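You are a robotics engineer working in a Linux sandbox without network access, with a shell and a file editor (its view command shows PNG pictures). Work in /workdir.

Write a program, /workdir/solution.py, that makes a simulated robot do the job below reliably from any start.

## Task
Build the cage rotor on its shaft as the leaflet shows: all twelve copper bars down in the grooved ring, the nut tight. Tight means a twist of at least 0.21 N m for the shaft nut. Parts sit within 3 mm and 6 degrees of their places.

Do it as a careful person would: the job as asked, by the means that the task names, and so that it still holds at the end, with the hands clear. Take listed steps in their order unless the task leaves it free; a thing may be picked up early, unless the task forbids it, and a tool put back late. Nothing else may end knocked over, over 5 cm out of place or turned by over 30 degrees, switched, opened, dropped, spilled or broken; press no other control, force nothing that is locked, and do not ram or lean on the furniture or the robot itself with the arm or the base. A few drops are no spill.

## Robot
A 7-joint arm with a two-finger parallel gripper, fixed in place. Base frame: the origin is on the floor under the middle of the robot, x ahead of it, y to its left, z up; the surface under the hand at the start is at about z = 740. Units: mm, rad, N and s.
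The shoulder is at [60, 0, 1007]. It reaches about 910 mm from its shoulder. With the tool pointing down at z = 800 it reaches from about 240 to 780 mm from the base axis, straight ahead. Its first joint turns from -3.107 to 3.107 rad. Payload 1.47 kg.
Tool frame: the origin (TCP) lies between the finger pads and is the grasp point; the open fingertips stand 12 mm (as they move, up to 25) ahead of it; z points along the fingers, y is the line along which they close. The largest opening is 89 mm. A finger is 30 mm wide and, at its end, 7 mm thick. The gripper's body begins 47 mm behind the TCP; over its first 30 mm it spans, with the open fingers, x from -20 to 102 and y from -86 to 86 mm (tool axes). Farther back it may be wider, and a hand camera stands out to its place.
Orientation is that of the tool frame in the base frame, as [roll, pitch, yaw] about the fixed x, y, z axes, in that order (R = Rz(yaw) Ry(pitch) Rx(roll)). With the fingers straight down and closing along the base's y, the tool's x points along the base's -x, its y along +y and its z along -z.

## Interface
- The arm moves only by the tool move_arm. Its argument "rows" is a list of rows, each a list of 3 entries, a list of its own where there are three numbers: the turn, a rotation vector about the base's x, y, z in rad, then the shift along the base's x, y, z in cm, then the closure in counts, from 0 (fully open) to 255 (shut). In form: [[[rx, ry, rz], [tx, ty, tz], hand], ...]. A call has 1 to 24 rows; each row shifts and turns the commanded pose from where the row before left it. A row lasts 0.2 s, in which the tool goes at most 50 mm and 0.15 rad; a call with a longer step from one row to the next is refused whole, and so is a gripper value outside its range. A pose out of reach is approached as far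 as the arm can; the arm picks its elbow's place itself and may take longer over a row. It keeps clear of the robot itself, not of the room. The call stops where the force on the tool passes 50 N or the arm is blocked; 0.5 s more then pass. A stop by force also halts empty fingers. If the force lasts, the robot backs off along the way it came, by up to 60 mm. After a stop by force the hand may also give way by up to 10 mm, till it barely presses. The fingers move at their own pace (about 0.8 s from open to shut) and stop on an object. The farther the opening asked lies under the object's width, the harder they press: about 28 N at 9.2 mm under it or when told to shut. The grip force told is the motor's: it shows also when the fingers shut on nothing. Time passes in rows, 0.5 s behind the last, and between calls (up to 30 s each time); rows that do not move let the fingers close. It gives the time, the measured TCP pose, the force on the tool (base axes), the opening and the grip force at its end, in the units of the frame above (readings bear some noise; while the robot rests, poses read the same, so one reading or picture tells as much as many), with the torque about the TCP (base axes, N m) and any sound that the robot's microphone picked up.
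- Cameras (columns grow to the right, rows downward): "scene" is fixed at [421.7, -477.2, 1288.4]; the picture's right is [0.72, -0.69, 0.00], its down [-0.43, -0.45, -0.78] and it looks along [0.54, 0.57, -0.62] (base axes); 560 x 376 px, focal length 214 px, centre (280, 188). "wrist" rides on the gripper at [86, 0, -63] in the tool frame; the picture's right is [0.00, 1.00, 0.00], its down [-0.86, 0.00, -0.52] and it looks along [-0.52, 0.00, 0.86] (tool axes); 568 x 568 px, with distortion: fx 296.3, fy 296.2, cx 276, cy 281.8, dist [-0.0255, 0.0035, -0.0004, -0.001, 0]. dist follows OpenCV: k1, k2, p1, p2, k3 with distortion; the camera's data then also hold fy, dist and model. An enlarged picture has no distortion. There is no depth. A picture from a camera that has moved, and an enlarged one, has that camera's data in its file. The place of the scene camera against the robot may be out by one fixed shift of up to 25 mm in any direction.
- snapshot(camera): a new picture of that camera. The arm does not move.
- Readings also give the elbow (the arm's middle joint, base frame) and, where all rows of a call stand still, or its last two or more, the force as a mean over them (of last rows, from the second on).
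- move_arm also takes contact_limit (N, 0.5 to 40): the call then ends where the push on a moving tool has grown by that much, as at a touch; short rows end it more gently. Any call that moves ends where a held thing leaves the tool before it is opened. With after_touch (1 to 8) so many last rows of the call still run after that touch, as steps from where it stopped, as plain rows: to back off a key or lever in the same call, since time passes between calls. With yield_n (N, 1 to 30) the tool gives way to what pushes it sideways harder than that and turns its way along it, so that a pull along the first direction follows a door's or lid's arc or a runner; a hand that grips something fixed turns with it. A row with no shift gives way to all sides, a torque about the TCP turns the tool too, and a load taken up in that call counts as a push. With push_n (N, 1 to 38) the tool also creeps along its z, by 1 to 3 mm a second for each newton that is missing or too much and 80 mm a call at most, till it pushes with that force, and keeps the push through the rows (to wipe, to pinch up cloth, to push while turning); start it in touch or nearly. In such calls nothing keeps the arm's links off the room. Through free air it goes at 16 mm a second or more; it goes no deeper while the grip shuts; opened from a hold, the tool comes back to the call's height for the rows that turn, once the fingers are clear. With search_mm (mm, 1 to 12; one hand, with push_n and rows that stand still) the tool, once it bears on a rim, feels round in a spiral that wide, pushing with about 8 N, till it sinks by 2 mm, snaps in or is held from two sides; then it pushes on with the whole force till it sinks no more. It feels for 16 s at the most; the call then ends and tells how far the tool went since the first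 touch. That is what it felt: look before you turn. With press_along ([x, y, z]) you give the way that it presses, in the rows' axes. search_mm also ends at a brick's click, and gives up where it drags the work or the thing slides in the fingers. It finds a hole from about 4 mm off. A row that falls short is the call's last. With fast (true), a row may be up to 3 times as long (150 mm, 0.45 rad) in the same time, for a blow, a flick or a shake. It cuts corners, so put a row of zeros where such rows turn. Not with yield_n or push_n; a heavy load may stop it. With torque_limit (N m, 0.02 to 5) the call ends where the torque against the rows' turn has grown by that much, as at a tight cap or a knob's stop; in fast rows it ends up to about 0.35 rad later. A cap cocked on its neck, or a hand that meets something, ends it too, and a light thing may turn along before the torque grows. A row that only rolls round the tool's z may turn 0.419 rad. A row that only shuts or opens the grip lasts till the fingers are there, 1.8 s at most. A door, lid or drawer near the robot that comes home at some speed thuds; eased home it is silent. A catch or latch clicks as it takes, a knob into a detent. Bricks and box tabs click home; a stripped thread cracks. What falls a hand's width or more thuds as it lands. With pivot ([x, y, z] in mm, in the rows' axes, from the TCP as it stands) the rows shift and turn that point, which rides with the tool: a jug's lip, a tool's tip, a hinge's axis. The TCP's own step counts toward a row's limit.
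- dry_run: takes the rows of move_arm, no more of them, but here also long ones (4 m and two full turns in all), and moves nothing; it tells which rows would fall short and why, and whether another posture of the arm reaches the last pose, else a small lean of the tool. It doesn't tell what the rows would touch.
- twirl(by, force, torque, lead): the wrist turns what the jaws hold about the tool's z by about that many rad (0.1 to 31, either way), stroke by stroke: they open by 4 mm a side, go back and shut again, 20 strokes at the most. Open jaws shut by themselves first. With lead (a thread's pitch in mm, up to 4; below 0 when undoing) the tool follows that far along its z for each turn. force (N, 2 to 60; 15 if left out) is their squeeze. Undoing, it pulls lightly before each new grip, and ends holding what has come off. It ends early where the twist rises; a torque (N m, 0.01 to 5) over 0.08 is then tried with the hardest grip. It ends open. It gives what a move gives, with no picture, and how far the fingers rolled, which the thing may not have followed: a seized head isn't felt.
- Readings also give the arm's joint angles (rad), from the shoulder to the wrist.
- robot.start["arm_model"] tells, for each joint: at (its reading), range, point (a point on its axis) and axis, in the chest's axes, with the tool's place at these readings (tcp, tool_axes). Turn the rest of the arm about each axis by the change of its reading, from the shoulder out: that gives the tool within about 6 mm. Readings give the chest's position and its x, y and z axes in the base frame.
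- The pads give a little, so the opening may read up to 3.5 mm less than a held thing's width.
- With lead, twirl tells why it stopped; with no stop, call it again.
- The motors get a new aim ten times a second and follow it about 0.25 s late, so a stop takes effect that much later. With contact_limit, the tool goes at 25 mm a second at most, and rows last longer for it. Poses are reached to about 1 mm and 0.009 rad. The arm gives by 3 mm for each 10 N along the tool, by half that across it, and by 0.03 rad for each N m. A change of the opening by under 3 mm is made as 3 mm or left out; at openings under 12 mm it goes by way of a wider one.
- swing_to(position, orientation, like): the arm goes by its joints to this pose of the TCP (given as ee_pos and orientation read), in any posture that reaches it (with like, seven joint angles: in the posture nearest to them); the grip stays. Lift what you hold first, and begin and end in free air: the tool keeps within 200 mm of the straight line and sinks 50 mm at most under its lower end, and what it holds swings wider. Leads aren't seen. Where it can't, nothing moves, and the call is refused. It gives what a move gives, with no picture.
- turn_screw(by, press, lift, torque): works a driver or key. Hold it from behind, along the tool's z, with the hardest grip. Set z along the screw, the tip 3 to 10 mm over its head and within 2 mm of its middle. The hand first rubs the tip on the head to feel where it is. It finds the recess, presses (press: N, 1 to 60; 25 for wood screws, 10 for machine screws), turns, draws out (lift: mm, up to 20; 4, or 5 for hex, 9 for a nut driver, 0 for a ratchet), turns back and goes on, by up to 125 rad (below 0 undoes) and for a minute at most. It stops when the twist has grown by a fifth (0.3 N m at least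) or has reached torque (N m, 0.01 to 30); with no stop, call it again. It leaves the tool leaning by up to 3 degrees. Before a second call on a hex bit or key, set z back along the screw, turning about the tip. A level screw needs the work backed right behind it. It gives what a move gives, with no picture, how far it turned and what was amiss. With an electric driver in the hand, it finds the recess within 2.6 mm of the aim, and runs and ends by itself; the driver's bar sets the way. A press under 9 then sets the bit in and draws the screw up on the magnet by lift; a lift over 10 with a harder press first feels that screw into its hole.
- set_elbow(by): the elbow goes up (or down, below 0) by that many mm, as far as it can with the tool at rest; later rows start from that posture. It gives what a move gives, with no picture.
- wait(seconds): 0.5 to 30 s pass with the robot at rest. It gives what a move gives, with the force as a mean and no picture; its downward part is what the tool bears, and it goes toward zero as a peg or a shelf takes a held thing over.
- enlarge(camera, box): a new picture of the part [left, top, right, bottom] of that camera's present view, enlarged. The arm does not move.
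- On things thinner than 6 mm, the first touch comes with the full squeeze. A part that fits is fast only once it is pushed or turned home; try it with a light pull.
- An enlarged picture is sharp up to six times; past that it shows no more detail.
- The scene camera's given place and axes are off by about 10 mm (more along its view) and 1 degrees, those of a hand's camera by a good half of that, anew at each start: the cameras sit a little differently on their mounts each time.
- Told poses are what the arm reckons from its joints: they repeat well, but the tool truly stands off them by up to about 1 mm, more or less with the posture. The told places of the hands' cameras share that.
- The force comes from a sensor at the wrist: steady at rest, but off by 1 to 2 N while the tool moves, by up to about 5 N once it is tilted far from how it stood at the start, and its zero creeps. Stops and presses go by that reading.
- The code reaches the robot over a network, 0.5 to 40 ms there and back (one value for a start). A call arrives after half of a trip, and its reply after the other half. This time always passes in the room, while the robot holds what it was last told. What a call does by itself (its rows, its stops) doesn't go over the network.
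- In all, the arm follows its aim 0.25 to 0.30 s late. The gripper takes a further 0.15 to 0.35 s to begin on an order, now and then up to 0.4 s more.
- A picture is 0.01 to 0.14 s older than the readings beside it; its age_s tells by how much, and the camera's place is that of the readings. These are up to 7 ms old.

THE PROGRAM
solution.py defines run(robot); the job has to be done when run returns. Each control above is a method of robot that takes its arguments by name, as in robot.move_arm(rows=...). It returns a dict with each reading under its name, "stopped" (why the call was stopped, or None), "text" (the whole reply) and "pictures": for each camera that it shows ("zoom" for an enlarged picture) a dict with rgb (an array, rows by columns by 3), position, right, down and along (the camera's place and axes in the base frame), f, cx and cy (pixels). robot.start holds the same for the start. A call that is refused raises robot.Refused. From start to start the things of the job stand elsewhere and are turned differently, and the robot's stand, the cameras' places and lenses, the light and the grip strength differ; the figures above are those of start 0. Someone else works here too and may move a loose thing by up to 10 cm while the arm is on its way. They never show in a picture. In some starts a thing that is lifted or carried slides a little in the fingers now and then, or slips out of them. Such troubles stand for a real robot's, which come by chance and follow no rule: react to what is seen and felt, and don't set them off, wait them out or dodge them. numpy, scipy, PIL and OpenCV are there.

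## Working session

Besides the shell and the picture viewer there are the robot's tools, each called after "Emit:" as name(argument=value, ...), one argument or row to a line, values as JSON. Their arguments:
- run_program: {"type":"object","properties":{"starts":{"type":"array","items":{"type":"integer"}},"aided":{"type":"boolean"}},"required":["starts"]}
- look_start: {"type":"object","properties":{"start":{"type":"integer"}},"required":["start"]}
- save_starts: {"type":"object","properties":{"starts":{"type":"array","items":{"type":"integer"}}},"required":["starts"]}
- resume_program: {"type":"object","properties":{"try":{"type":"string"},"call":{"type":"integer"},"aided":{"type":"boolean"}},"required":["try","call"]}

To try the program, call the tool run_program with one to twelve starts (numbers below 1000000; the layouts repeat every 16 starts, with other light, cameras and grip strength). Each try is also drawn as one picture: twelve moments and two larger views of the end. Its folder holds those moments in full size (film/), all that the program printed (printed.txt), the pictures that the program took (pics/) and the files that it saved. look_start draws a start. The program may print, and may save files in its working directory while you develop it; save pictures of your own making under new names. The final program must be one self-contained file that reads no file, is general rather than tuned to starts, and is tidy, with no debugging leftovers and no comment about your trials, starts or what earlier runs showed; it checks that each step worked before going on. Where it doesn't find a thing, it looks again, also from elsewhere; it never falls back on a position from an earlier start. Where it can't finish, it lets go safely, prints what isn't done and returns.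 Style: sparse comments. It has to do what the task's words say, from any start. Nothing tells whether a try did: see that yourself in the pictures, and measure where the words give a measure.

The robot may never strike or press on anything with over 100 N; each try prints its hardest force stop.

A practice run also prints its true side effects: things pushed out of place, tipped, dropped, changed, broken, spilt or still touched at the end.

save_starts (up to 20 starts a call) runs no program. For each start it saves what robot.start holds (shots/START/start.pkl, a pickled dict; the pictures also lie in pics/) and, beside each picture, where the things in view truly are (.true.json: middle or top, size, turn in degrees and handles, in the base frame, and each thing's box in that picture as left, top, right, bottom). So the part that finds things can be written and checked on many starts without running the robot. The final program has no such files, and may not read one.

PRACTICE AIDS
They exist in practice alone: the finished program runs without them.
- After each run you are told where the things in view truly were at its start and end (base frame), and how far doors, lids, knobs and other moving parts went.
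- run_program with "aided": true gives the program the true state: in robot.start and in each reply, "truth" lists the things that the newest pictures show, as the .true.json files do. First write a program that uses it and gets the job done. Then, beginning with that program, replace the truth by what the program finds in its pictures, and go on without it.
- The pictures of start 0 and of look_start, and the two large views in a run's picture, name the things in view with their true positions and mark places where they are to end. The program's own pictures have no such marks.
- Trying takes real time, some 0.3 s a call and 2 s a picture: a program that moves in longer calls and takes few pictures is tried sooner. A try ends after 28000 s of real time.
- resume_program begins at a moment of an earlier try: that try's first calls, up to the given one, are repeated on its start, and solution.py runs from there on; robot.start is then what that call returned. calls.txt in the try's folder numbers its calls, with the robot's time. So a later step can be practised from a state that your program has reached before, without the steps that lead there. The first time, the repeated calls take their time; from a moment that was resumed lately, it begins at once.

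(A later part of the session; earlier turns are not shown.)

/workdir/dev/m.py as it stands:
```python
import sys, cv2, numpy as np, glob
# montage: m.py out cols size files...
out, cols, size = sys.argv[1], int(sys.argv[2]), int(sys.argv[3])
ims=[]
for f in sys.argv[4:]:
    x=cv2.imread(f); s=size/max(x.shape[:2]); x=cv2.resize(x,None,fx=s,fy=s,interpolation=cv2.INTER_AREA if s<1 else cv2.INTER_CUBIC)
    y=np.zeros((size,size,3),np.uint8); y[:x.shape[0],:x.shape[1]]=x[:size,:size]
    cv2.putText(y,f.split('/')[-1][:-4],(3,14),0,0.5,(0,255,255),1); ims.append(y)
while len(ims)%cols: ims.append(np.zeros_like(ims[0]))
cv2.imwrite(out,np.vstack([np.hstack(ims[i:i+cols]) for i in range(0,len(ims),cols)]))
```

```bash
cd /workdir; d=$(ls -d runs/* | tail -1); cat $d/printed.txt | cut -c1-150; ls $d/pics | grep png | tr '\n' ' '
```

```text
time: 3.3
ee_pos: [450.3, -0.5, 1120.3]
orientation: [3.14, 0.004, 0.0]
force: [0.1, 0.1, 0.2]
moment: [-0.02, 0.02, 0.0]
opening: 88.8
finger_force: 0.1
joint angles: [-0.003, -0.279, 0.003, 1.888, -0.002, 1.536, 0.0]
elbow: [30.0, 0.2, 1303.0]
chest position: [0.0, -0.0, 1007.0]
chest axes: [[1.0, 0.0, 0.0], [0.0, 1.0, 0.0], [0.0, 0.0, 1.0]]
go [ 550    0 1100] -> [549.7, 0.2, 1100.0] [-3.14, 0.442, -0.002] None [0.4, -0.1, -0.7] 88.8 t 5.0 0.9 []
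go [ 550 -300 1100] -> [548.8, -160.6, 1099.0] [3.138, 0.449, -0.002] None [0.4, -0.1, -0.6] 88.8 t 7.3 1.5 []
go [ 550 -300 1050] -> [549.2, -300.4, 1050.4] [-3.14, 0.003, 0.0] None [-0.3, 0.7, -0.1] 88.8 t 9.0 0.9 []
go [ 550 -300 1050] -> [550.6, -300.0, 1049.9] [3.141, -0.005, -0.78] None [0.0, 0.2, 0.0] 8.1 t 12.6 1.6 []
go [ 550 -300 1050] -> [549.4, -300.9, 1049.7] [3.141, 0.003, 0.782] None [-0.1, 0.2, 0.0] 8.1 t 15.8 1.6 []
go [ 567  151 1000] -> [566.8, 151.9, 1000.5] [-3.14, -0.002, 0.0] None [-0.1, -0.3, 0.2] 88.8 t 18.8 1.5 []
go [567. 151. 804.] -> [566.4, 150.2, 803.2] [3.141, 0.005, 0.0] None [0.2, 0.1, -0.1] 88.8 t 20.6 1.0 []
[0.061, 0.429, 0.241, 1.991, -0.145, 0.742, 0.389]
go [567. 151. 804.] -> [568.8, 151.5, 805.3] [3.142, 0.001, -1.573] None [-0.1, -0.1, -0.2] 88.8 t 23.8 1.5 []
[0.328, 0.419, -0.042, 1.986, 0.028, 0.737, 1.841]
go [567. 151. 804.] -> [566.0, 150.5, 803.4] [3.138, 0.0, -2.51] None [-0.2, 0.2, 0.1] 88.8 t 26.0 1.3 []
[0.487, 0.424, -0.211, 1.995, 0.133, 0.737, 2.705]
go [567. 151. 884.] -> [568.0, 150.7, 884.9] [-3.138, -0.007, 0.0] None [-0.1, 0.1, 0.1] 88.8 t 30.4 2.0 []
go [567. 151. 884.] -> [567.1, 151.1, 883.5] [3.138, 0.0, 0.0] None [-0.1, 0.1, -0.1] 88.8 t 31.4 1.2 []
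[0.161, 0.286, 0.141, 1.929, -0.054, 0.93, 0.33]
go [497. 151. 824.] -> [496.0, 151.1, 824.2] [-3.136, 0.302, 0.0] None [0.4, 0.0, -0.4] 88.8 t 32.8 1.0 []
[0.141, 0.379, 0.164, 1.953, 0.038, 1.101, 0.281]
go [567. 201. 814.] -> [568.0, 200.9, 813.9] [3.142, -0.001, 0.941] None [-0.2, 0.2, 0.0] 88.8 t 35.2 1.4 []
[0.112, 0.463, 0.288, 1.913, -0.178, 0.789, -0.445]
go [567. 151. 814.] -> [567.7, 150.8, 813.8] [3.135, 0.002, 1.888] None [-0.2, 0.2, 0.3] 88.8 t 37.5 1.6 []
[-0.126, 0.435, 0.443, 1.988, -0.265, 0.766, -1.417]
go [527. 151. 814.] -> [526.3, 150.7, 814.0] [3.14, -0.004, 0.0] None [-0.1, 0.0, 0.2] 88.8 t 41.0 2.6 []
[0.162, 0.291, 0.154, 2.154, -0.072, 0.698, 0.365]
0.2 [526.5, 150.7, 814.0] [3.14, -0.004, 0.002] 41.9
0.2 [527.0, 151.6, 814.1] [3.14, -0.004, 0.002] 42.6
0.2 [526.9, 151.5, 814.0] [3.14, -0.004, 0.002] 43.4
-0.2 [527.0, 151.5, 814.0] [3.14, -0.004, 0.002] 44.1
-0.2 [527.0, 151.5, 814.0] [3.14, -0.004, 0.002] 44.9
0.5 [527.0, 151.5, 814.0] [3.14, -0.004, 0.002] 45.7
-0.5 [527.0, 151.5, 814.0] [3.14, -0.004, 0.002] 46.5
1 [528.1, 150.7, 814.2] [3.14, -0.004, 0.002] 47.2
-1 [527.2, 151.6, 814.0] [3.14, -0.004, 0.002] 48.0
0 [527.3, 151.5, 814.1] [3.14, -0.004, 0.002] 48.8
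0 [527.3, 151.5, 814.0] [3.14, -0.004, 0.002] 49.5
go [567 100 990] -> [566.4, 100.0, 990.4] [-3.136, 0.003, -0.007] None [0.0, 0.1, 0.2] 88.8 t 51.3 1.3 []
go [650. -73. 970.] -> [649.6, -73.6, 968.8] [3.14, -0.002, -0.001] None [-0.3, 0.1, 0.0] 88.8 t 53.2 1.5 []
[-0.122, 0.424, -0.002, 1.473, 0.0, 1.241, -0.122]
go [650. -73. 970.] -> [649.7, -73.5, 970.6] [-3.14, -0.002, -1.571] None [-0.2, 0.2, 0.0] 88.8 t 56.4 1.8 []
[0.054, 0.433, -0.229, 1.468, 0.099, 1.25, 1.386]
go [650. -73. 970.] -> [649.8, -72.8, 969.6] [-3.14, 0.002, -2.665] None [-0.3, 0.2, 0.0] 88.8 t 58.9 1.7 []
[0.182, 0.45, -0.391, 1.47, 0.175, 1.253, 2.436]
go [560. -73. 940.] -> [560.0, -72.2, 940.0] [-3.14, 0.0, -2.672] None [-0.2, 0.1, 0.2] 88.8 t 60.3 1.0 []
[0.255, 0.154, -0.421, 1.95, 0.072, 1.051, 2.477]
go [ 650. -163.  940.] -> [650.0, -163.6, 940.2] [3.138, 0.003, -1.574] None [-0.2, 0.0, 0.0] 88.8 t 62.8 1.8 []
[-0.052, 0.531, -0.293, 1.419, 0.159, 1.22, 1.211]
go [650. -73. 970.] -> [649.7, -73.6, 970.2] [3.138, -0.002, 0.002] None [-0.4, 0.1, 0.1] 88.8 t 66.0 2.3 []
[-0.105, 0.426, -0.024, 1.468, 0.007, 1.246, -0.131]
go [650. -73. 970.] -> [649.5, -73.2, 969.7] [3.141, 0.0, 1.573] None [-0.2, 0.1, 0.0] 88.8 t 69.2 2.1 []
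[-0.279, 0.433, 0.201, 1.47, -0.089, 1.25, -1.642]
go [ 640 -290  950] -> [640.2, -290.5, 950.8] [-3.136, 0.002, -0.002] None [0.0, 0.1, -0.1] 88.8 t 72.4 1.9 []
go [ 640 -290  880] -> [639.5, -289.7, 879.3] [-3.142, 0.002, -0.002] None [-0.1, 0.2, 0.1] 88.8 t 73.7 1.0 []
go [ 720 -290  860] -> [718.7, -289.8, 860.9] [3.133, -0.007, 0.005] None [-0.1, 0.2, 0.1] 88.8 t 75.5 1.7 []
go [ 620 -480  900] -> [718.7, -289.8, 860.8] [3.133, -0.007, 0.005] None [0.0, 0.2, 0.0] 88.8 t 76.3 0.7 []
000_scene.png 000_wrist.png 004_wrist.png 006_wrist.png 008_scene.png 009_zoom.png 011_scene.png 012_zoom.png 013_wrist.png 015_scene.png 016_zoom.png 019_wrist.png 020_zoom.png 023_wrist.png 024_zoom.png 026_wrist.png 027_zoom.png 031_wrist.png 032_zoom.png 034_wrist.png 035_zoom.png 037_wrist.png 038_zoom.png 041_wrist.png 042_zoom.png 044_wrist.png 045_zoom.png 062_wrist.png 063_zoom.png 064_zoom.png 066_wrist.png 067_zoom.png 068_zoom.png 071_wrist.png 072_zoom.png 073_zoom.png 075_wrist.png 076_zoom.png 077_zoom.png 079_wrist.png 080_zoom.png 081_zoom.png 084_wrist.png 085_zoom.png 086_zoom.png 088_wrist.png 089_zoom.png 090_zoom.png 093_wrist.png 094_zoom.png 096_wrist.png 098_wrist.png 099_zoom.png 101_wrist.png 
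```

```bash
cd /workdir; p=runs/004_start0/pics; python3 dev/m.py v/a.png 3 568 $p/{004_wrist,006_wrist,013_wrist,009_zoom,012_zoom,016_zoom,076_zoom,094_zoom,099_zoom}.png
```

```text
(no output)
```

View /workdir/v/a.png

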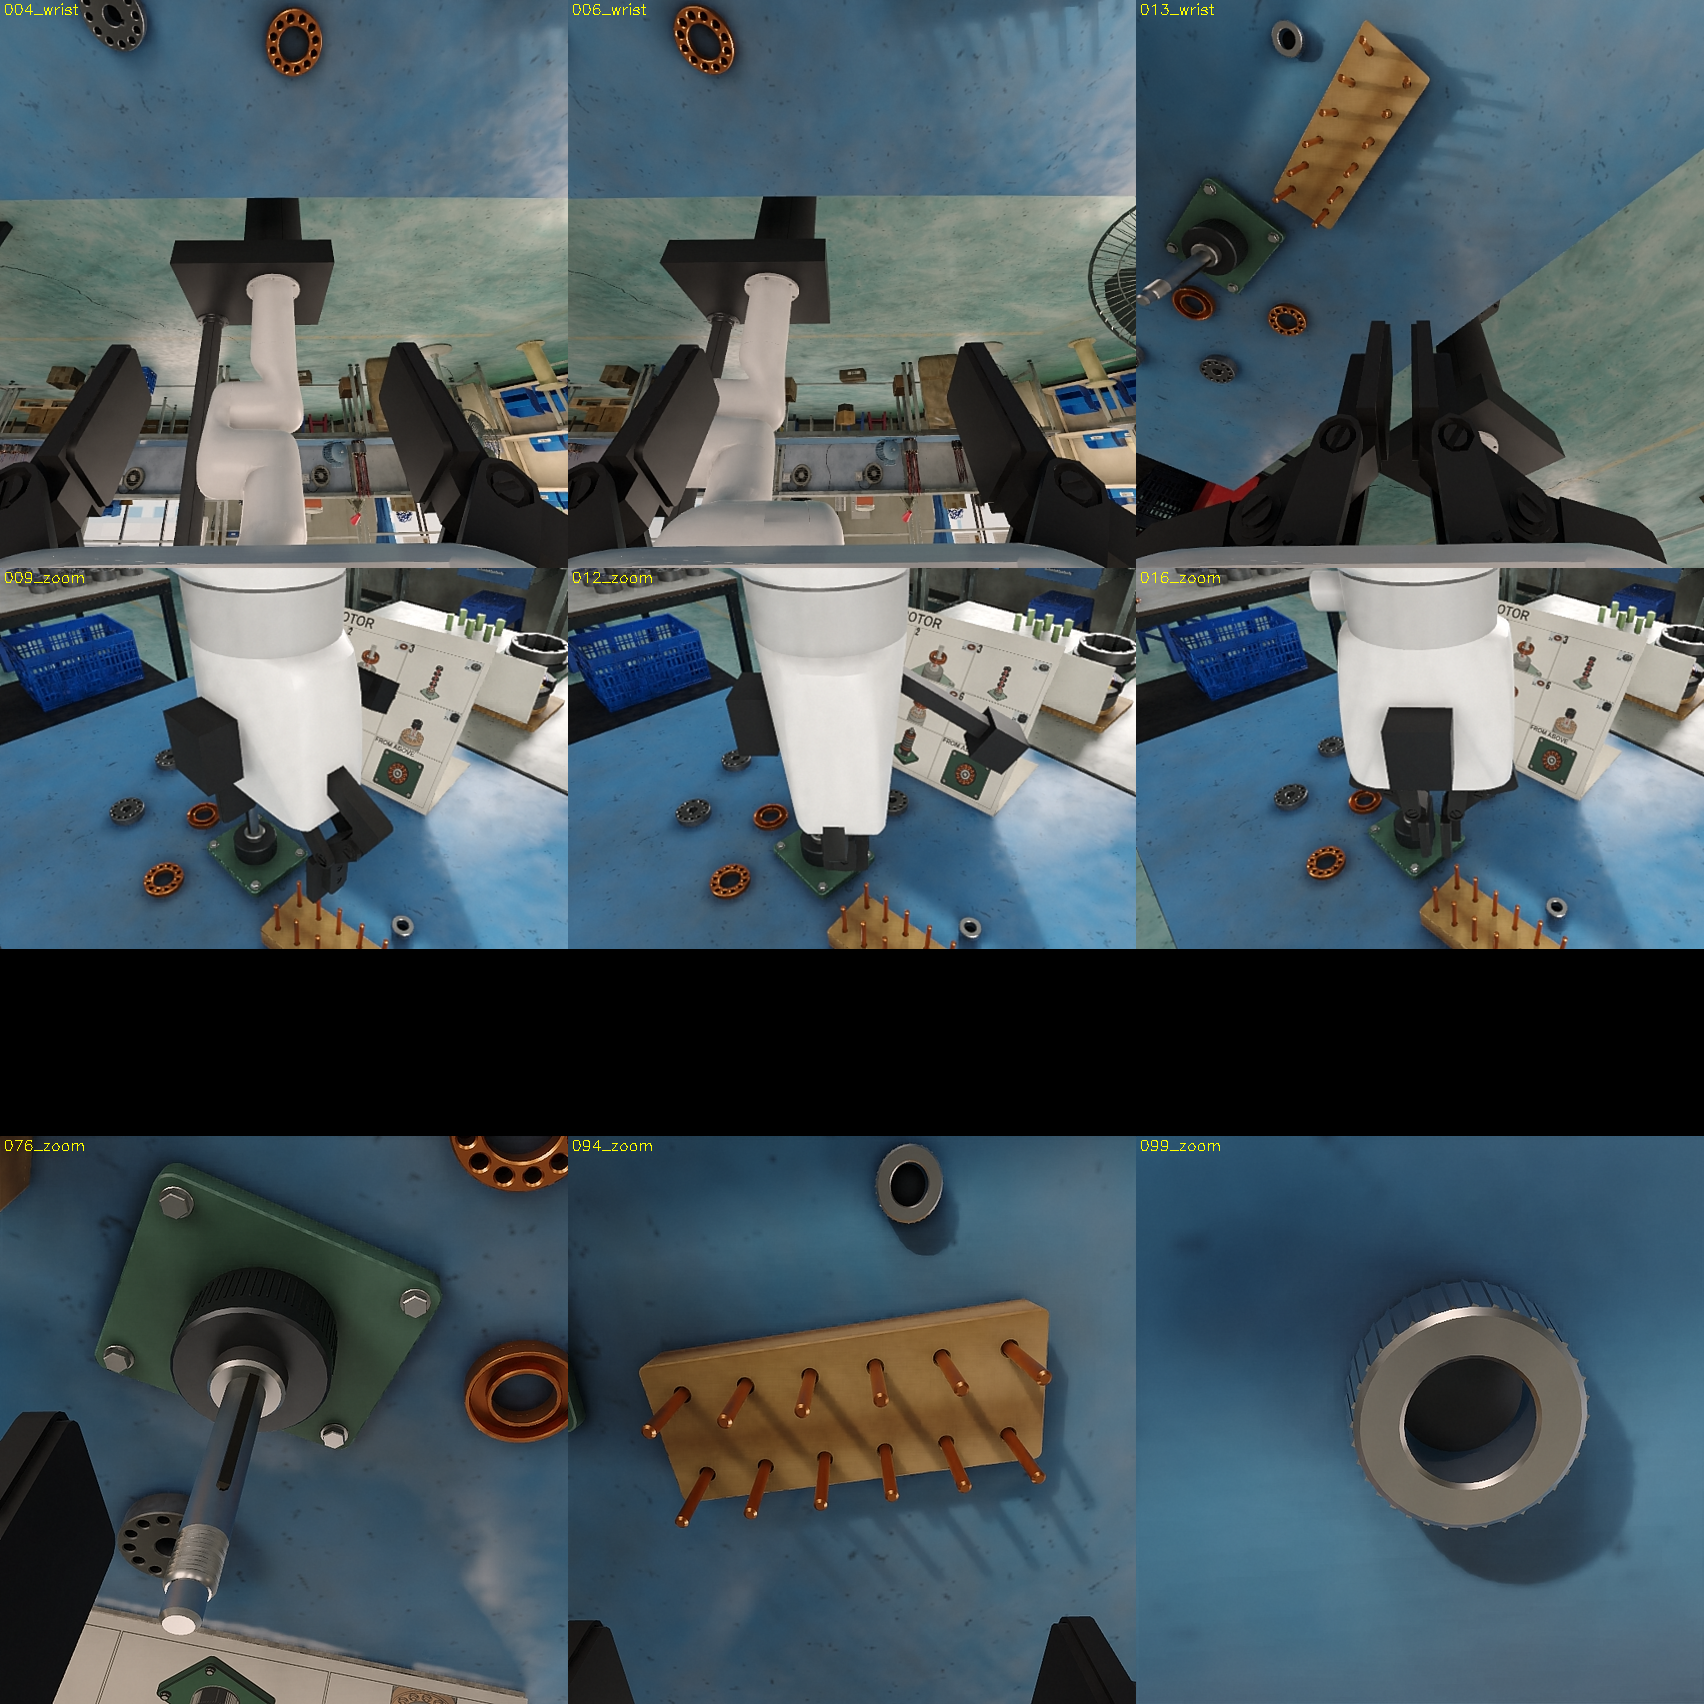

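```bash
cd /workdir; python3 - <<'E'
import json, re, glob, pickle, numpy as np
from scipy.spatial.transform import Rotation as Rot
np.set_printoptions(precision=4,suppress=True,linewidth=160)
def rel(p,o,c):
    R=Rot.from_euler('xyz',o).as_matrix()
    C=np.array([c['right'],c['down'],c['along']]).T
    return np.r_[R.T@(np.array(c['position'])-p),(R.T@C)[:,2],(R.T@C)[0,0]]
for i in range(0,16,2):
    s=pickle.load(open(f'shots/{i}/start.pkl','rb')); print(i,rel(np.array(s['ee_pos']),s['orientation'],s['pictures']['wrist']), np.array(s['arm_model']['tcp'])+[0,0,1007]-s['ee_pos'])
L=[l for l in open('runs/004_start0/printed.txt') if l.startswith('go')]
P=[(np.array(eval(re.findall(r'\[[^\]]*\]',l)[1])),eval(re.findall(r'\[[^\]]*\]',l)[2])) for l in L]
for f in sorted(glob.glob('runs/004_start0/pics/*wrist.json'))[1:]:
    c=json.load(open(f)); rs=[rel(p,o,c) for p,o in P]; r=min(rs,key=lambda r:np.linalg.norm(r[:3]-[86,0,-63])+100*abs(r[3]+.5187))
    print(f[-14:],r,c['age_s'])
E
```

```text
0 [ 85.6002   0.0262 -63.2     -0.5186   0.0001   0.8551  -0.0007] [0.2 0.1 0. ]
2 [ 85.9754  -0.0256 -62.3721  -0.5164  -0.0006   0.8564  -0.    ] [-0.2  0.   0. ]
4 [ 86.3      0.0001 -63.3     -0.5171   0.       0.8559  -0.0004] [0.1 0.2 0. ]
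6 [ 86.3739   0.0628 -63.1729  -0.5163  -0.0006   0.8563  -0.0002] [-0.1  0.  -0.1]
8 [ 86.4268   0.0368 -63.2273  -0.5173  -0.       0.8559   0.0001] [0.3 0.1 0.1]
10 [ 86.3732  -0.2002 -63.373   -0.5173  -0.0011   0.8559  -0.0013] [ 0.1  0.2 -0.1]
12 [ 85.7733   0.3182 -63.4709  -0.5157  -0.0012   0.8568  -0.0004] [-0.1  0.2 -0.1]
14 [ 85.8994  -0.3354 -63.7006  -0.5172  -0.002    0.8559  -0.0014] [0.2 0.  0.2]
004_wrist.json [ 86.3638  -0.3114 -63.4381  -0.5157   0.0007   0.8567   0.0003] 0.029
006_wrist.json [ 86.4447  -0.183  -63.4085  -0.5154  -0.       0.8571   0.0002] 0.036
013_wrist.json [ 86.374   -0.1344 -63.169   -0.516   -0.0021   0.8567  -0.0014] 0.023
019_wrist.json [ 86.4844  -0.0625 -63.3333  -0.5151  -0.0008   0.8571  -0.0006] 0.036
023_wrist.json [ 86.2369  -0.1159 -63.1862  -0.5183  -0.002    0.8551  -0.0009] 0.023
026_wrist.json [ 85.8818  -0.1349 -63.4009  -0.5178  -0.0012   0.8556  -0.001 ] 0.043
031_wrist.json [ 86.5      0.1281 -63.4999  -0.5148  -0.0008   0.8573  -0.0015] 0.023
034_wrist.json [ 86.7171   0.2445 -63.5716  -0.5162  -0.0011   0.8564  -0.001 ] 0.033
037_wrist.json [ 86.2088   0.1748 -63.4139  -0.5147   0.001    0.8573  -0.0006] 0.043
041_wrist.json [ 86.2027   0.0253 -63.3737  -0.5168   0.0014   0.8561  -0.0002] 0.03
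044_wrist.json [ 86.7541  -0.0991 -63.3537  -0.5162  -0.0003   0.8564   0.    ] 0.03
062_wrist.json [ 86.627    0.0145 -63.4269  -0.5162  -0.0007   0.8565  -0.0015] 0.047
066_wrist.json [ 86.5268  -0.3185 -63.3266  -0.5175  -0.0008   0.8558   0.0003] 0.04
071_wrist.json [ 85.834   -0.062  -63.6718  -0.5183  -0.002    0.8551  -0.0018] 0.037
075_wrist.json [ 85.8222  -0.172  -63.2998  -0.5189  -0.0006   0.8548  -0.0007] 0.033
079_wrist.json [ 85.9089  -0.5489 -63.1604  -0.5167  -0.0015   0.8561  -0.0002] 0.04
084_wrist.json [ 86.7279   0.0014 -63.5271  -0.5163  -0.0006   0.8564  -0.001 ] 0.037
088_wrist.json [ 86.2993   0.4278 -63.3998  -0.5175  -0.0005   0.8557  -0.0013] 0.033
093_wrist.json [ 86.5749   0.1727 -63.2752  -0.5153   0.0007   0.8569  -0.0009] 0.03
096_wrist.json [ 86.5739   0.1524 -63.3732  -0.515   -0.0004   0.8572   0.0005] 0.04
098_wrist.json [ 86.4501  -0.2261 -63.3007  -0.5155   0.0002   0.8569  -0.    ] 0.024
101_wrist.json [ 86.3494  -0.2274 -63.2014  -0.5158   0.0002   0.8567   0.0002] 0.034
```

```bash
cd /workdir; cat > dev/geo0.py <<'E'
import json, numpy as np, cv2
from scipy.spatial.transform import Rotation as Rot
from scipy.ndimage import map_coordinates
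from scipy.optimize import least_squares
np.set_printoptions(precision=3,suppress=True,linewidth=170)
def load(f):
    c=json.load(open(f+'.json')); c={k:np.array(v) if isinstance(v,list) else v for k,v in c.items()}
    c['rgb']=cv2.imread(f+'.png')[...,::-1]; 
    g=np.sqrt(c['rgb'].astype(np.float32)); c['g']=cv2.GaussianBlur(g,(0,0),0.8)
    U,_,V=np.linalg.svd(np.array([c['right'],c['down'],c['along']]).T); c['R']=U@V
    return c
def proj(c,he,P):
    q=(P-c['position'])@c['R']-he[:3]
    q=q@Rot.from_rotvec(he[3:6]/100).as_matrix()
    return q[:,:2]/q[:,2:]*c['f']+[c['cx'],c['cy']]
def campos(c,he): return c['position']+c['R']@he[:3]
def circ(cx,cy,r,z,n=60):
    a=np.arange(n)*2*np.pi/n
    return np.c_[cx+r*np.cos(a),cy+r*np.sin(a),np.full(n,z)], np.c_[-np.sin(a),np.cos(a),np.zeros(n)]
def measure(c,uv,nrm,sig):
    t=np.linspace(-2.5*sig-1,2.5*sig+1,int(min(61,10*sig+9)))
    pts=uv[:,None]+nrm[:,None]*t[None,:,None]
    def s(p): return cv2.remap(c['g'],p[...,0].astype(np.float32),p[...,1].astype(np.float32),cv2.INTER_LINEAR,borderMode=cv2.BORDER_REPLICATE)
    d=np.linalg.norm(s(pts+0.7*nrm[:,None])-s(pts-0.7*nrm[:,None]),axis=2)
    w=d**3*np.exp(-t**2/2/sig**2); W=w.sum(1)+1e-9
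    off=(w*t).sum(1)/W; st=(w*d).sum(1)/W
    ok=(uv>3).all(1)&(uv<564).all(1)
    return off,ok*st**2/(st**2+0.6**2)
def fit(views,model,x0,free,sigs):
    x=np.array(x0,float); free=np.array(free)
    for sig in sigs:
        Js=[];rs=[];ws=[]
        for i,c in enumerate(views):
            he,P,T,vis=model(x,i); uv=proj(c,he,P); t=proj(c,he,P+0.01*T)-uv; t/=np.linalg.norm(t,axis=1)[:,None]; n=np.c_[-t[:,1],t[:,0]]
            off,w=measure(c,uv,n,sig); J=[]
            for k in free:
                y=x.copy(); y[k]+=1e-3; h,Q,_,_=model(y,i); J.append(((proj(c,h,Q)-uv)*n).sum(1)/1e-3)
            Js.append(np.array(J).T); rs.append(off); ws.append(w*vis)
        J=np.vstack(Js); r=np.concatenate(rs); w=np.concatenate(ws); w=w/(1+(r/sig)**2)
        x[free]+=1.3*np.linalg.solve((J.T*w)@J+1e-3*np.eye(len(free)),(J.T*w)@r)
    return x,np.sqrt((w*r*r).sum()/w.sum())
def draw(c,he,P,s=1):
    im=cv2.resize(np.ascontiguousarray(c['rgb'][...,::-1]),None,fx=s,fy=s,interpolation=cv2.INTER_CUBIC)
    for u in proj(c,he,P): cv2.circle(im,tuple(np.int32(((u+0.5)*s-0.5)*16)),8,(0,255,0),-1,cv2.LINE_AA,4)
    return im
def blobs(c):
    g=c['rgb'].astype(float).mean(2); out=[]
    m=(cv2.GaussianBlur(g,(0,0),1)<0.5*cv2.medianBlur(g.astype(np.uint8),101)).astype(np.uint8)
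    n,l,st,ce=cv2.connectedComponentsWithStats(m)
    return [ce[i] for i in range(1,n) if 500<st[i,4]<3000 and st[i,4]>0.65*st[i,2]*st[i,3]]
E
cat > dev/g1.py <<'E'
from geo0 import *
V=[load(f'../runs/004_start0/pics/{k:03d}_zoom') for k in (20,24,27,32,35,38,42,45)]
a=np.radians(-30+30*np.arange(12)); B=[np.array(blobs(c)) for c in V]; print([len(b) for b in B])
def H(x): return np.c_[x[6]+x[9]*np.cos(a+x[8]/100),x[7]+x[9]*np.sin(a+x[8]/100),np.full(12,753.3)]
# init: offset per view
M=[]
for c,b in zip(V,B):
    p=proj(c,np.zeros(6),H([0]*6+[567,151,0,23])); best=max(((np.exp(-((p+(q-p0))[:,None]-b[None]).__pow__(2).sum(2)/300).sum(),tuple(q-p0)) for q in b for p0 in p))
    d=np.linalg.norm((p+best[1])[:,None]-b[None],axis=2); M.append((d.argmin(0),b))
r=least_squares(lambda x:np.concatenate([(proj(c,x[:6],H(x))[m]-b).ravel() for c,(m,b) in zip(V,M)]),[0]*6+[567,151,0,23],loss='soft_l1')
print(r.x,np.std(r.fun))
def model(x,i):
    he=x[:6]; cx,cy,yaw,rh,r1,c1,ro,co,rb=x[6:15]; d=x[15+3*i:18+3*i]
    cs=[circ(cx,cy,ro-co,754,120),circ(cx,cy,ro,754-co,120),circ(cx,cy,rb,754-c1,40),circ(cx,cy,rb+c1,754,40)]
    for k in a+yaw/100:
        cs+=[circ(cx+rh*np.cos(k),cy+rh*np.sin(k),r1,754-c1,20),circ(cx+rh*np.cos(k),cy+rh*np.sin(k),r1+c1,754,20)]
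    P=np.vstack([c[0] for c in cs])+d; T=np.vstack([c[1] for c in cs]); return he,P,T,np.ones(len(P))
x=np.r_[r.x,3.4,0.7,29,0.7,8.3,np.zeros(24)]
x,e=fit(V,model,x,list(range(12))+[13,14],[4]*5+[2]*8+[1.2]*10); print(x[:15],e)
x2,e=fit(V,model,x,list(range(8,12))+[13,14]+list(range(15,39)),[2]*8+[1.2]*10); print(x2[:15],e); print(x2[15:].reshape(-1,3))
np.save('he0.npy',x[:6])
cv2.imwrite('../v/a.png',np.hstack([draw(V[i],*model(x2,i)[:2],s=1.6) for i in (0,2)]))
E
cd dev; python3 g1.py
```

```text
[12, 12, 12, 12, 12, 12, 12, 12]
[  3.748   2.399  -0.719   0.771   0.695   0.249 567.194 150.674   0.645  22.465] 1.3624542413572047
[  3.691   2.525  -1.213   0.686   0.702   0.266 567.167 150.807   0.678  22.46    3.287  -0.     29.      0.084   8.138] 0.34135191331273157
[  3.691   2.525  -1.213   0.686   0.702   0.266 567.167 150.807   0.676  22.521   3.297  -0.003  29.      0.01    8.161] 0.19705289564018227
[[-0.32  -0.042 -0.442]
 [-0.081  0.194 -0.239]
 [ 0.167  0.087 -0.209]
 [-0.199 -0.024 -0.496]
 [-0.081  0.005 -0.417]
 [-0.164 -0.176 -0.269]
 [ 0.046 -0.203 -0.238]
 [-0.103  0.098 -0.488]]
```

View /workdir/v/a.png

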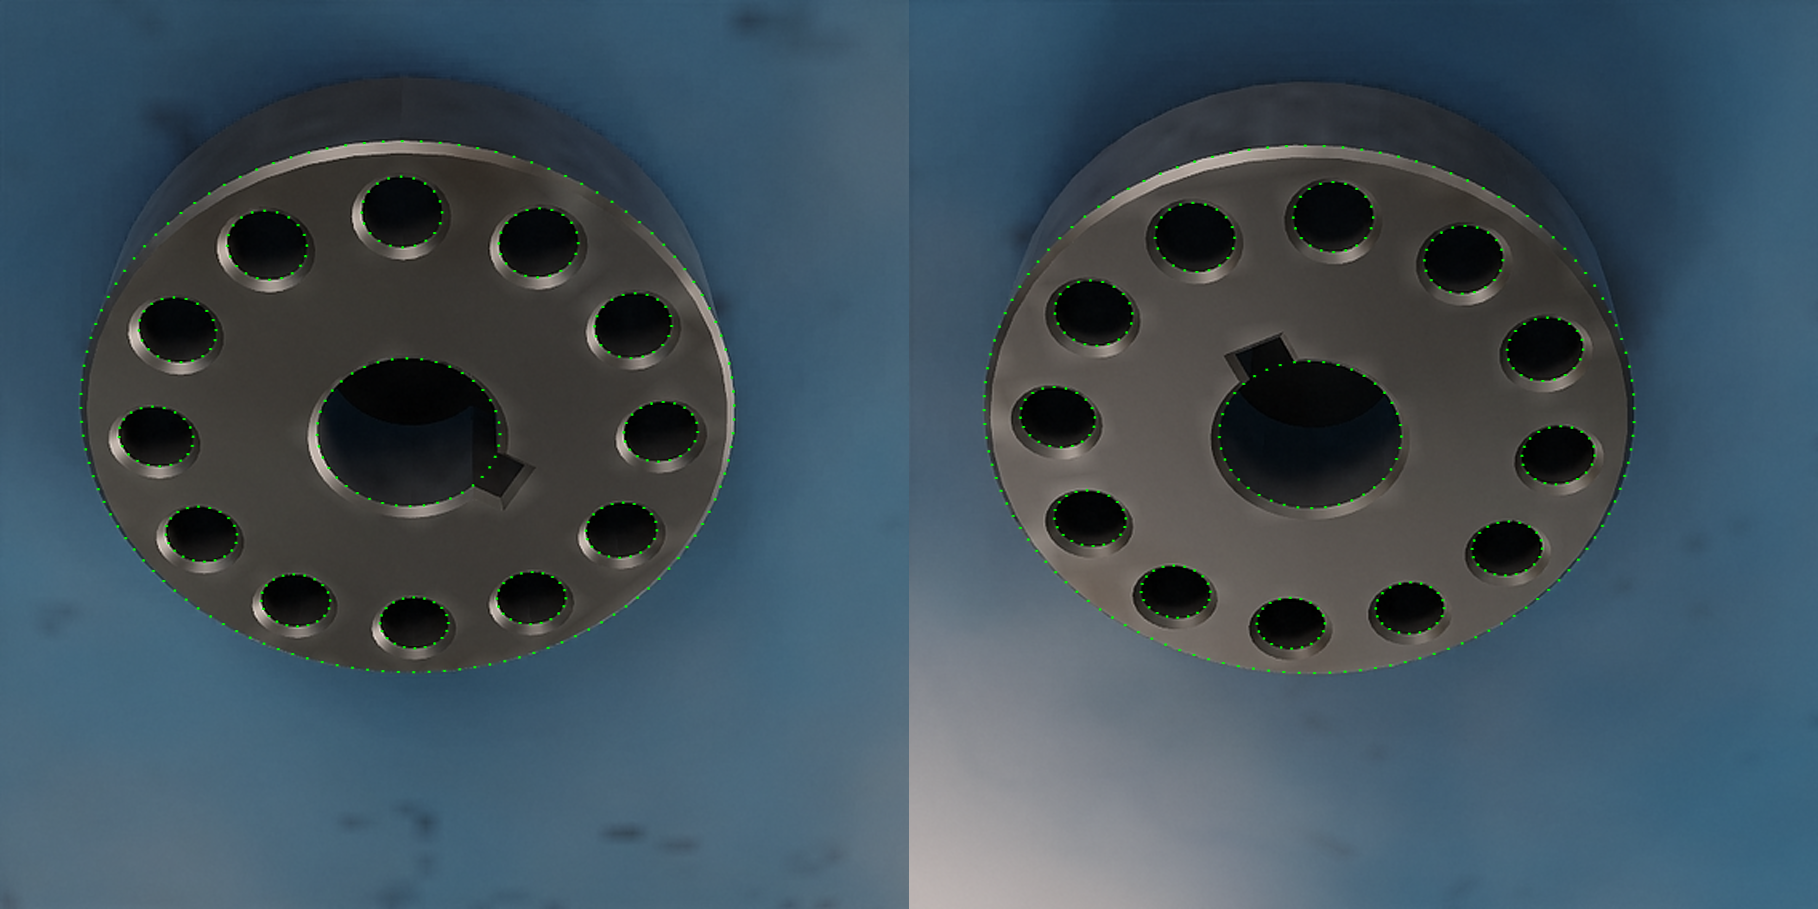

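```bash
cd /workdir/dev; cat > g2.py <<'E'
from geo0 import *
he=np.load('he0.npy'); he[2]-=0.4
def ray(c,u):
    d=np.r_[(np.array(u)-[c['cx'],c['cy']])/c['f'],1]; d=c['R']@Rot.from_rotvec(he[3:6]/100).as_matrix()@d; return campos(c,he),d/np.linalg.norm(d)
def ortho(c,o,ex,ey,w,h,s):
    X,Y=np.meshgrid(np.arange(w*s)/s,np.arange(h*s)/s); P=np.array(o)+X.reshape(-1,1)*np.array(ex)+Y.reshape(-1,1)*np.array(ey)
    uv=proj(c,he,P).reshape(X.shape+(2,)).astype(np.float32); return cv2.remap(np.ascontiguousarray(c['rgb'][...,::-1]),uv[...,0],uv[...,1],cv2.INTER_CUBIC)
if __name__=='__main__':
    import os
    os.system('cd ..; p=runs/004_start0/pics; python3 dev/m.py v/a.png 3 568 $p/{064,068,077,081,090,080}_zoom.png'.replace('$p/{064,068,077,081,090,080}_zoom.png',' '.join(f'$p/{k:03d}_zoom.png' for k in (64,68,77,81,90,80))))
E
python3 g2.py
```

```text
(no output)
```

View /workdir/v/a.png

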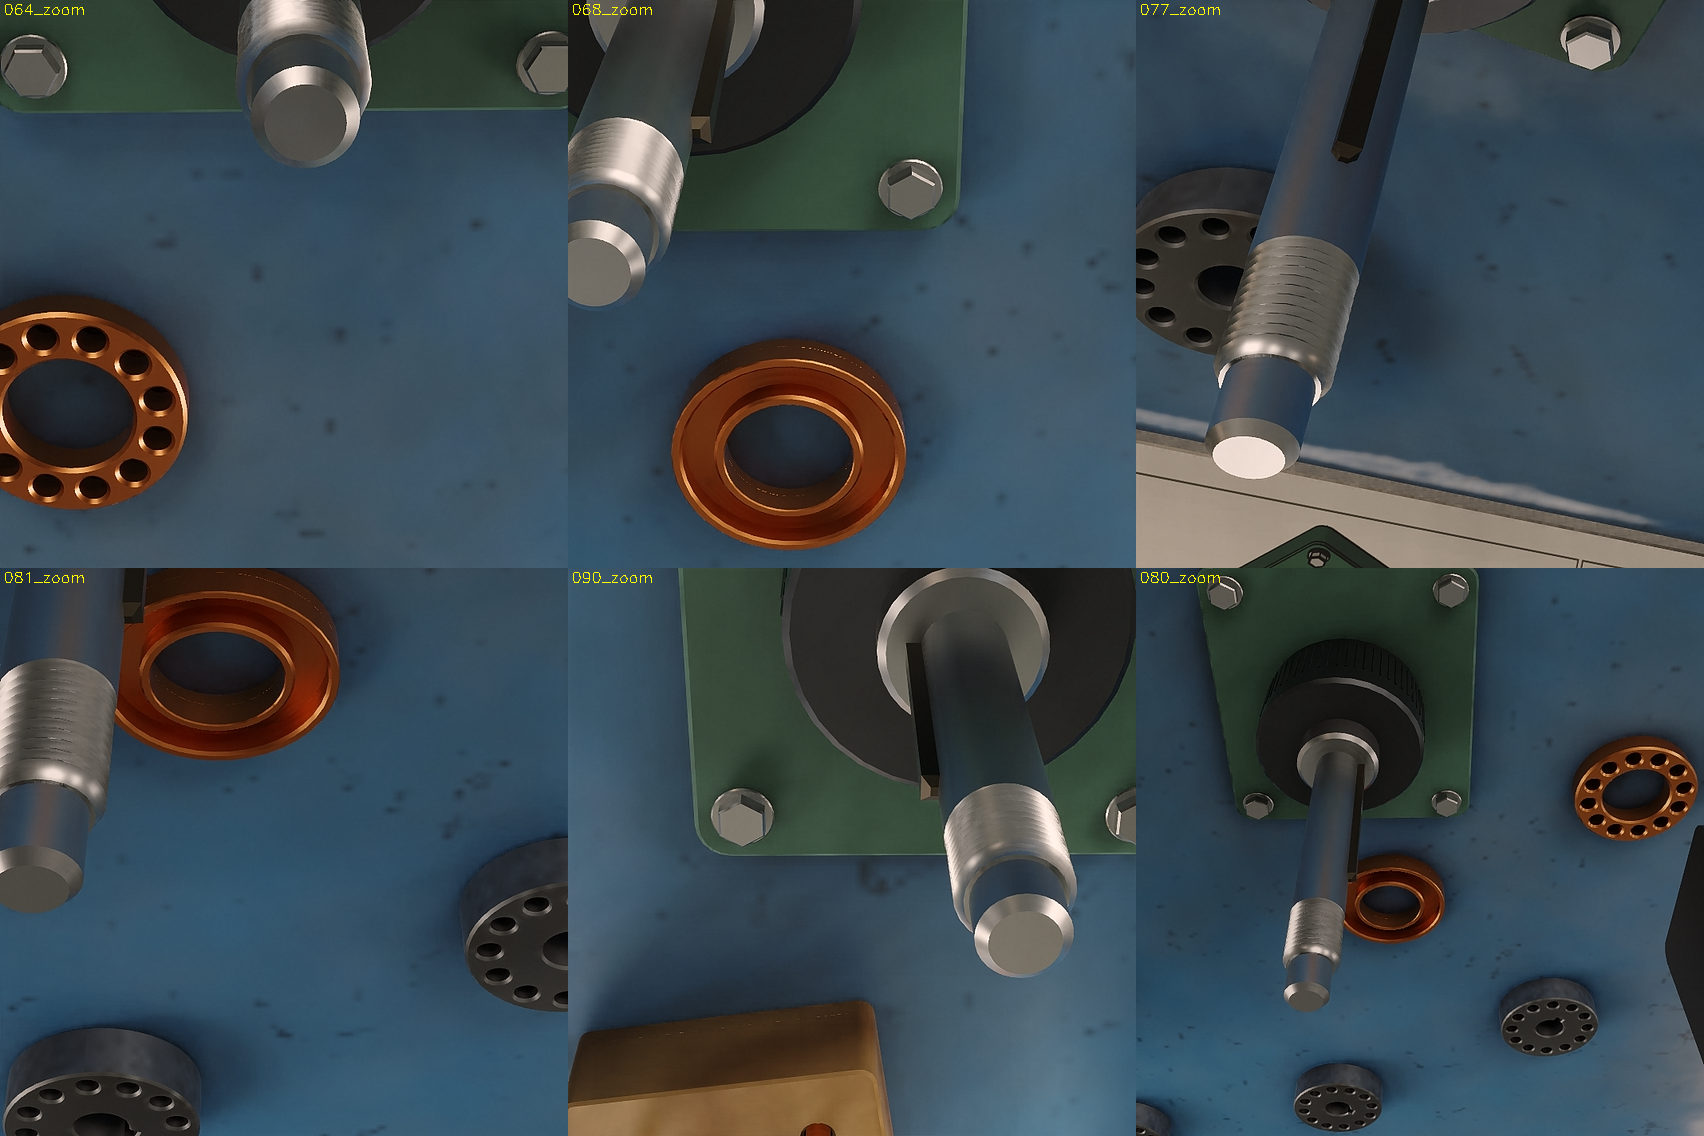

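```bash
cd /workdir/dev; cat > g3.py <<'E'
from g2 import *
L=lambda k:load(f'../runs/004_start0/pics/{k:03d}_zoom')
def tri(obs):
    A=np.zeros((3,3));b=np.zeros(3); rs=[]
    for k,u in obs:
        o,d=ray(L(k),u); M=np.eye(3)-np.outer(d,d); A+=M; b+=M@o; rs.append((o,M))
    p=np.linalg.solve(A,b); return p,np.array([np.linalg.norm(M@(p-o)) for o,M in rs])
tip=tri([(64,(305,119)),(68,(26,272)),(77,(113,457)),(81,(32,322)),(90,(457,374)),(80,(171,429))]); print('tip',tip)
print('keytop',tri([(68,(128,130)),(77,(211,158)),(90,(363,219))]))
print('bolt',tri([(68,(343,192)),(80,(311,238))]))
S=tip[0]
# side elevation through the axis, with a 10 mm grid
ims=[]
for k in (76,77,80):
    c=L(k); d=S-campos(c,he); d[2]=0; d/=np.linalg.norm(d); ex=np.array([d[1],-d[0],0])
    im=ortho(c,np.r_[S[:2],910]-ex*40,ex,[0,0,-1],80,170,6)
    for z in range(0,170,10): cv2.line(im,(0,z*6),(480,z*6),(0,255,255),1); cv2.putText(im,str(910-z),(0,z*6-2),0,.45,(0,255,255))
    for x in (-32,-16,-8,0,8,16,32): cv2.line(im,(240+6*x,0),(240+6*x,1020),(255,255,0),1)
    ims.append(im)
cv2.imwrite('../v/a.png',np.hstack(ims))
E
python3 g3.py
```

```text
tip (array([675.468, -79.943, 891.714]), array([0.424, 0.24 , 0.677, 0.376, 0.142, 0.883]))
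keytop (array([666.91 , -79.718, 850.838]), array([0.586, 0.516, 0.406]))
bolt (array([631.765, -26.929, 758.055]), array([0.141, 0.141]))
```

View /workdir/v/a.png

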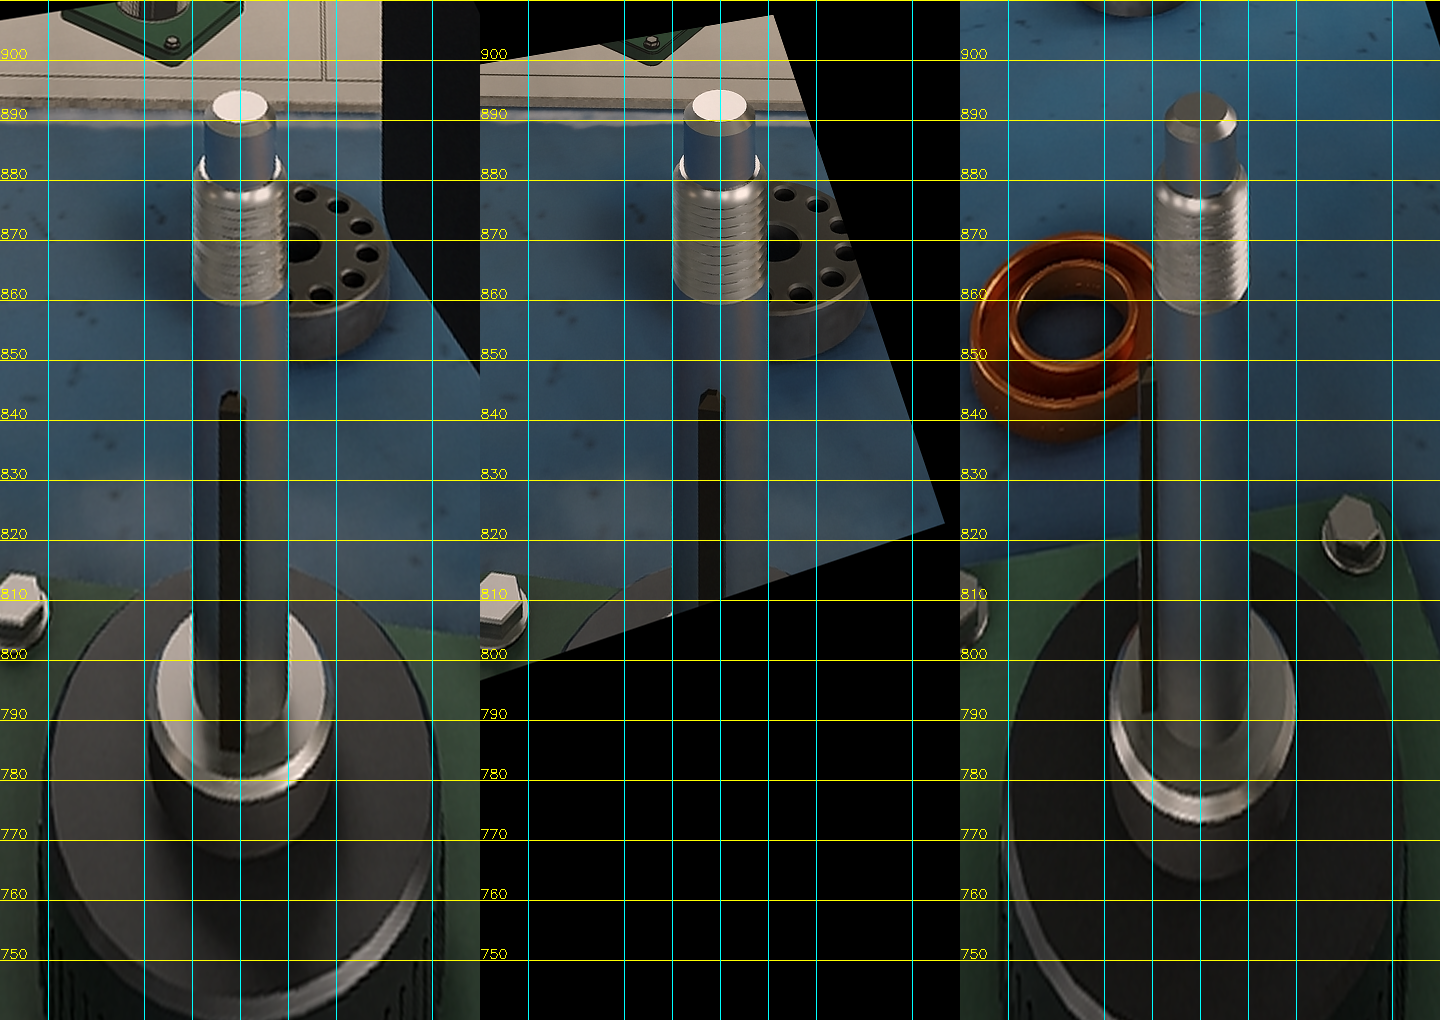

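```bash
cd /workdir/dev; cat > g4.py <<'E'
from g2 import *
L=lambda k:load(f'../runs/004_start0/pics/{k:03d}_zoom')
ks=(63,67,72,76,80,85,89,64,68,73,77,81,86,90); V=[L(k) for k in ks]
# he6, cx,cy, (r,z)*: tipflat, tip, collar flat, collar, chuck flat, chuck ; plate yaw, hx, hy, z
x0=np.r_[he,675.5,-79.9, 4.5,892,6,890.5,13.7,797,15,795.7,31.7,787,33,785.7, 0,55,65,750]
def rect(cx,cy,yaw,hx,hy,z):
    t=np.linspace(-.8,.8,20); P=[];T=[]
    for s in (-1,1):
        P+=[np.c_[t*hx,np.full(20,s*hy)],np.c_[np.full(20,s*hx),t*hy]]; T+=[np.tile([1,0],(20,1)),np.tile([0,1],(20,1))]
    R=Rot.from_euler('z',yaw).as_matrix(); P=np.vstack(P);T=np.vstack(T)
    return np.c_[P,np.full(80,z)]@R.T+[cx,cy,0],np.c_[T,np.zeros(80)]@R.T
def model(x,i):
    h=x[:6]; cs=[circ(x[6],x[7],x[8+2*k],x[9+2*k],60) for k in range(6)]+[rect(x[6],x[7],x[20]/100,*x[21:24])]
    P=np.vstack([c[0] for c in cs]);T=np.vstack([c[1] for c in cs]); o=campos(V[i],h)
    vis=np.ones(len(P))
    for r,z0,z1 in ((9,797,882),(6.5,882,890),(33,750,785)):
        for s in np.linspace(0.02,.9,60):
            Q=P+(o-P)*s; vis[(np.hypot(Q[:,0]-x[6],Q[:,1]-x[7])<r)&(Q[:,2]>z0)&(Q[:,2]<z1)]=0
    return h,P,T,vis
x,e=fit(V,model,x0,[6,7,20,21,22],[8]*4+[4]*4); 
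x,e=fit(V,model,x,list(range(6,24)),[3]*3+[1.5]*6); print(x,e)
x,e=fit(V,model,x,[0,1,3,4,5]+list(range(6,24)),[1.5]*6); print(x,e)
def D(i): h,P,T,v=model(x,i); return draw(V[i],h,P[v>0],1.5)
cv2.imwrite('../v/a.png',np.hstack([D(1),D(13)]))
E
python3 g4.py
```

```text
[  3.691   2.525  -1.613   0.686   0.702   0.266 675.669 -79.978   4.516 892.245   6.01  890.652  15.409 794.621  15.409 794.621  32.874 784.014  32.875 784.015   0.371
  54.77   64.772 752.893] 0.6890097760461715
[  3.534   2.554  -1.613   0.815   0.812   0.567 675.711 -80.071   4.523 891.823   6.018 890.248  15.478 793.87   15.478 793.87   32.95  783.245  32.95  783.245   0.154
  54.959  65.025 751.704] 0.543474049635693
```

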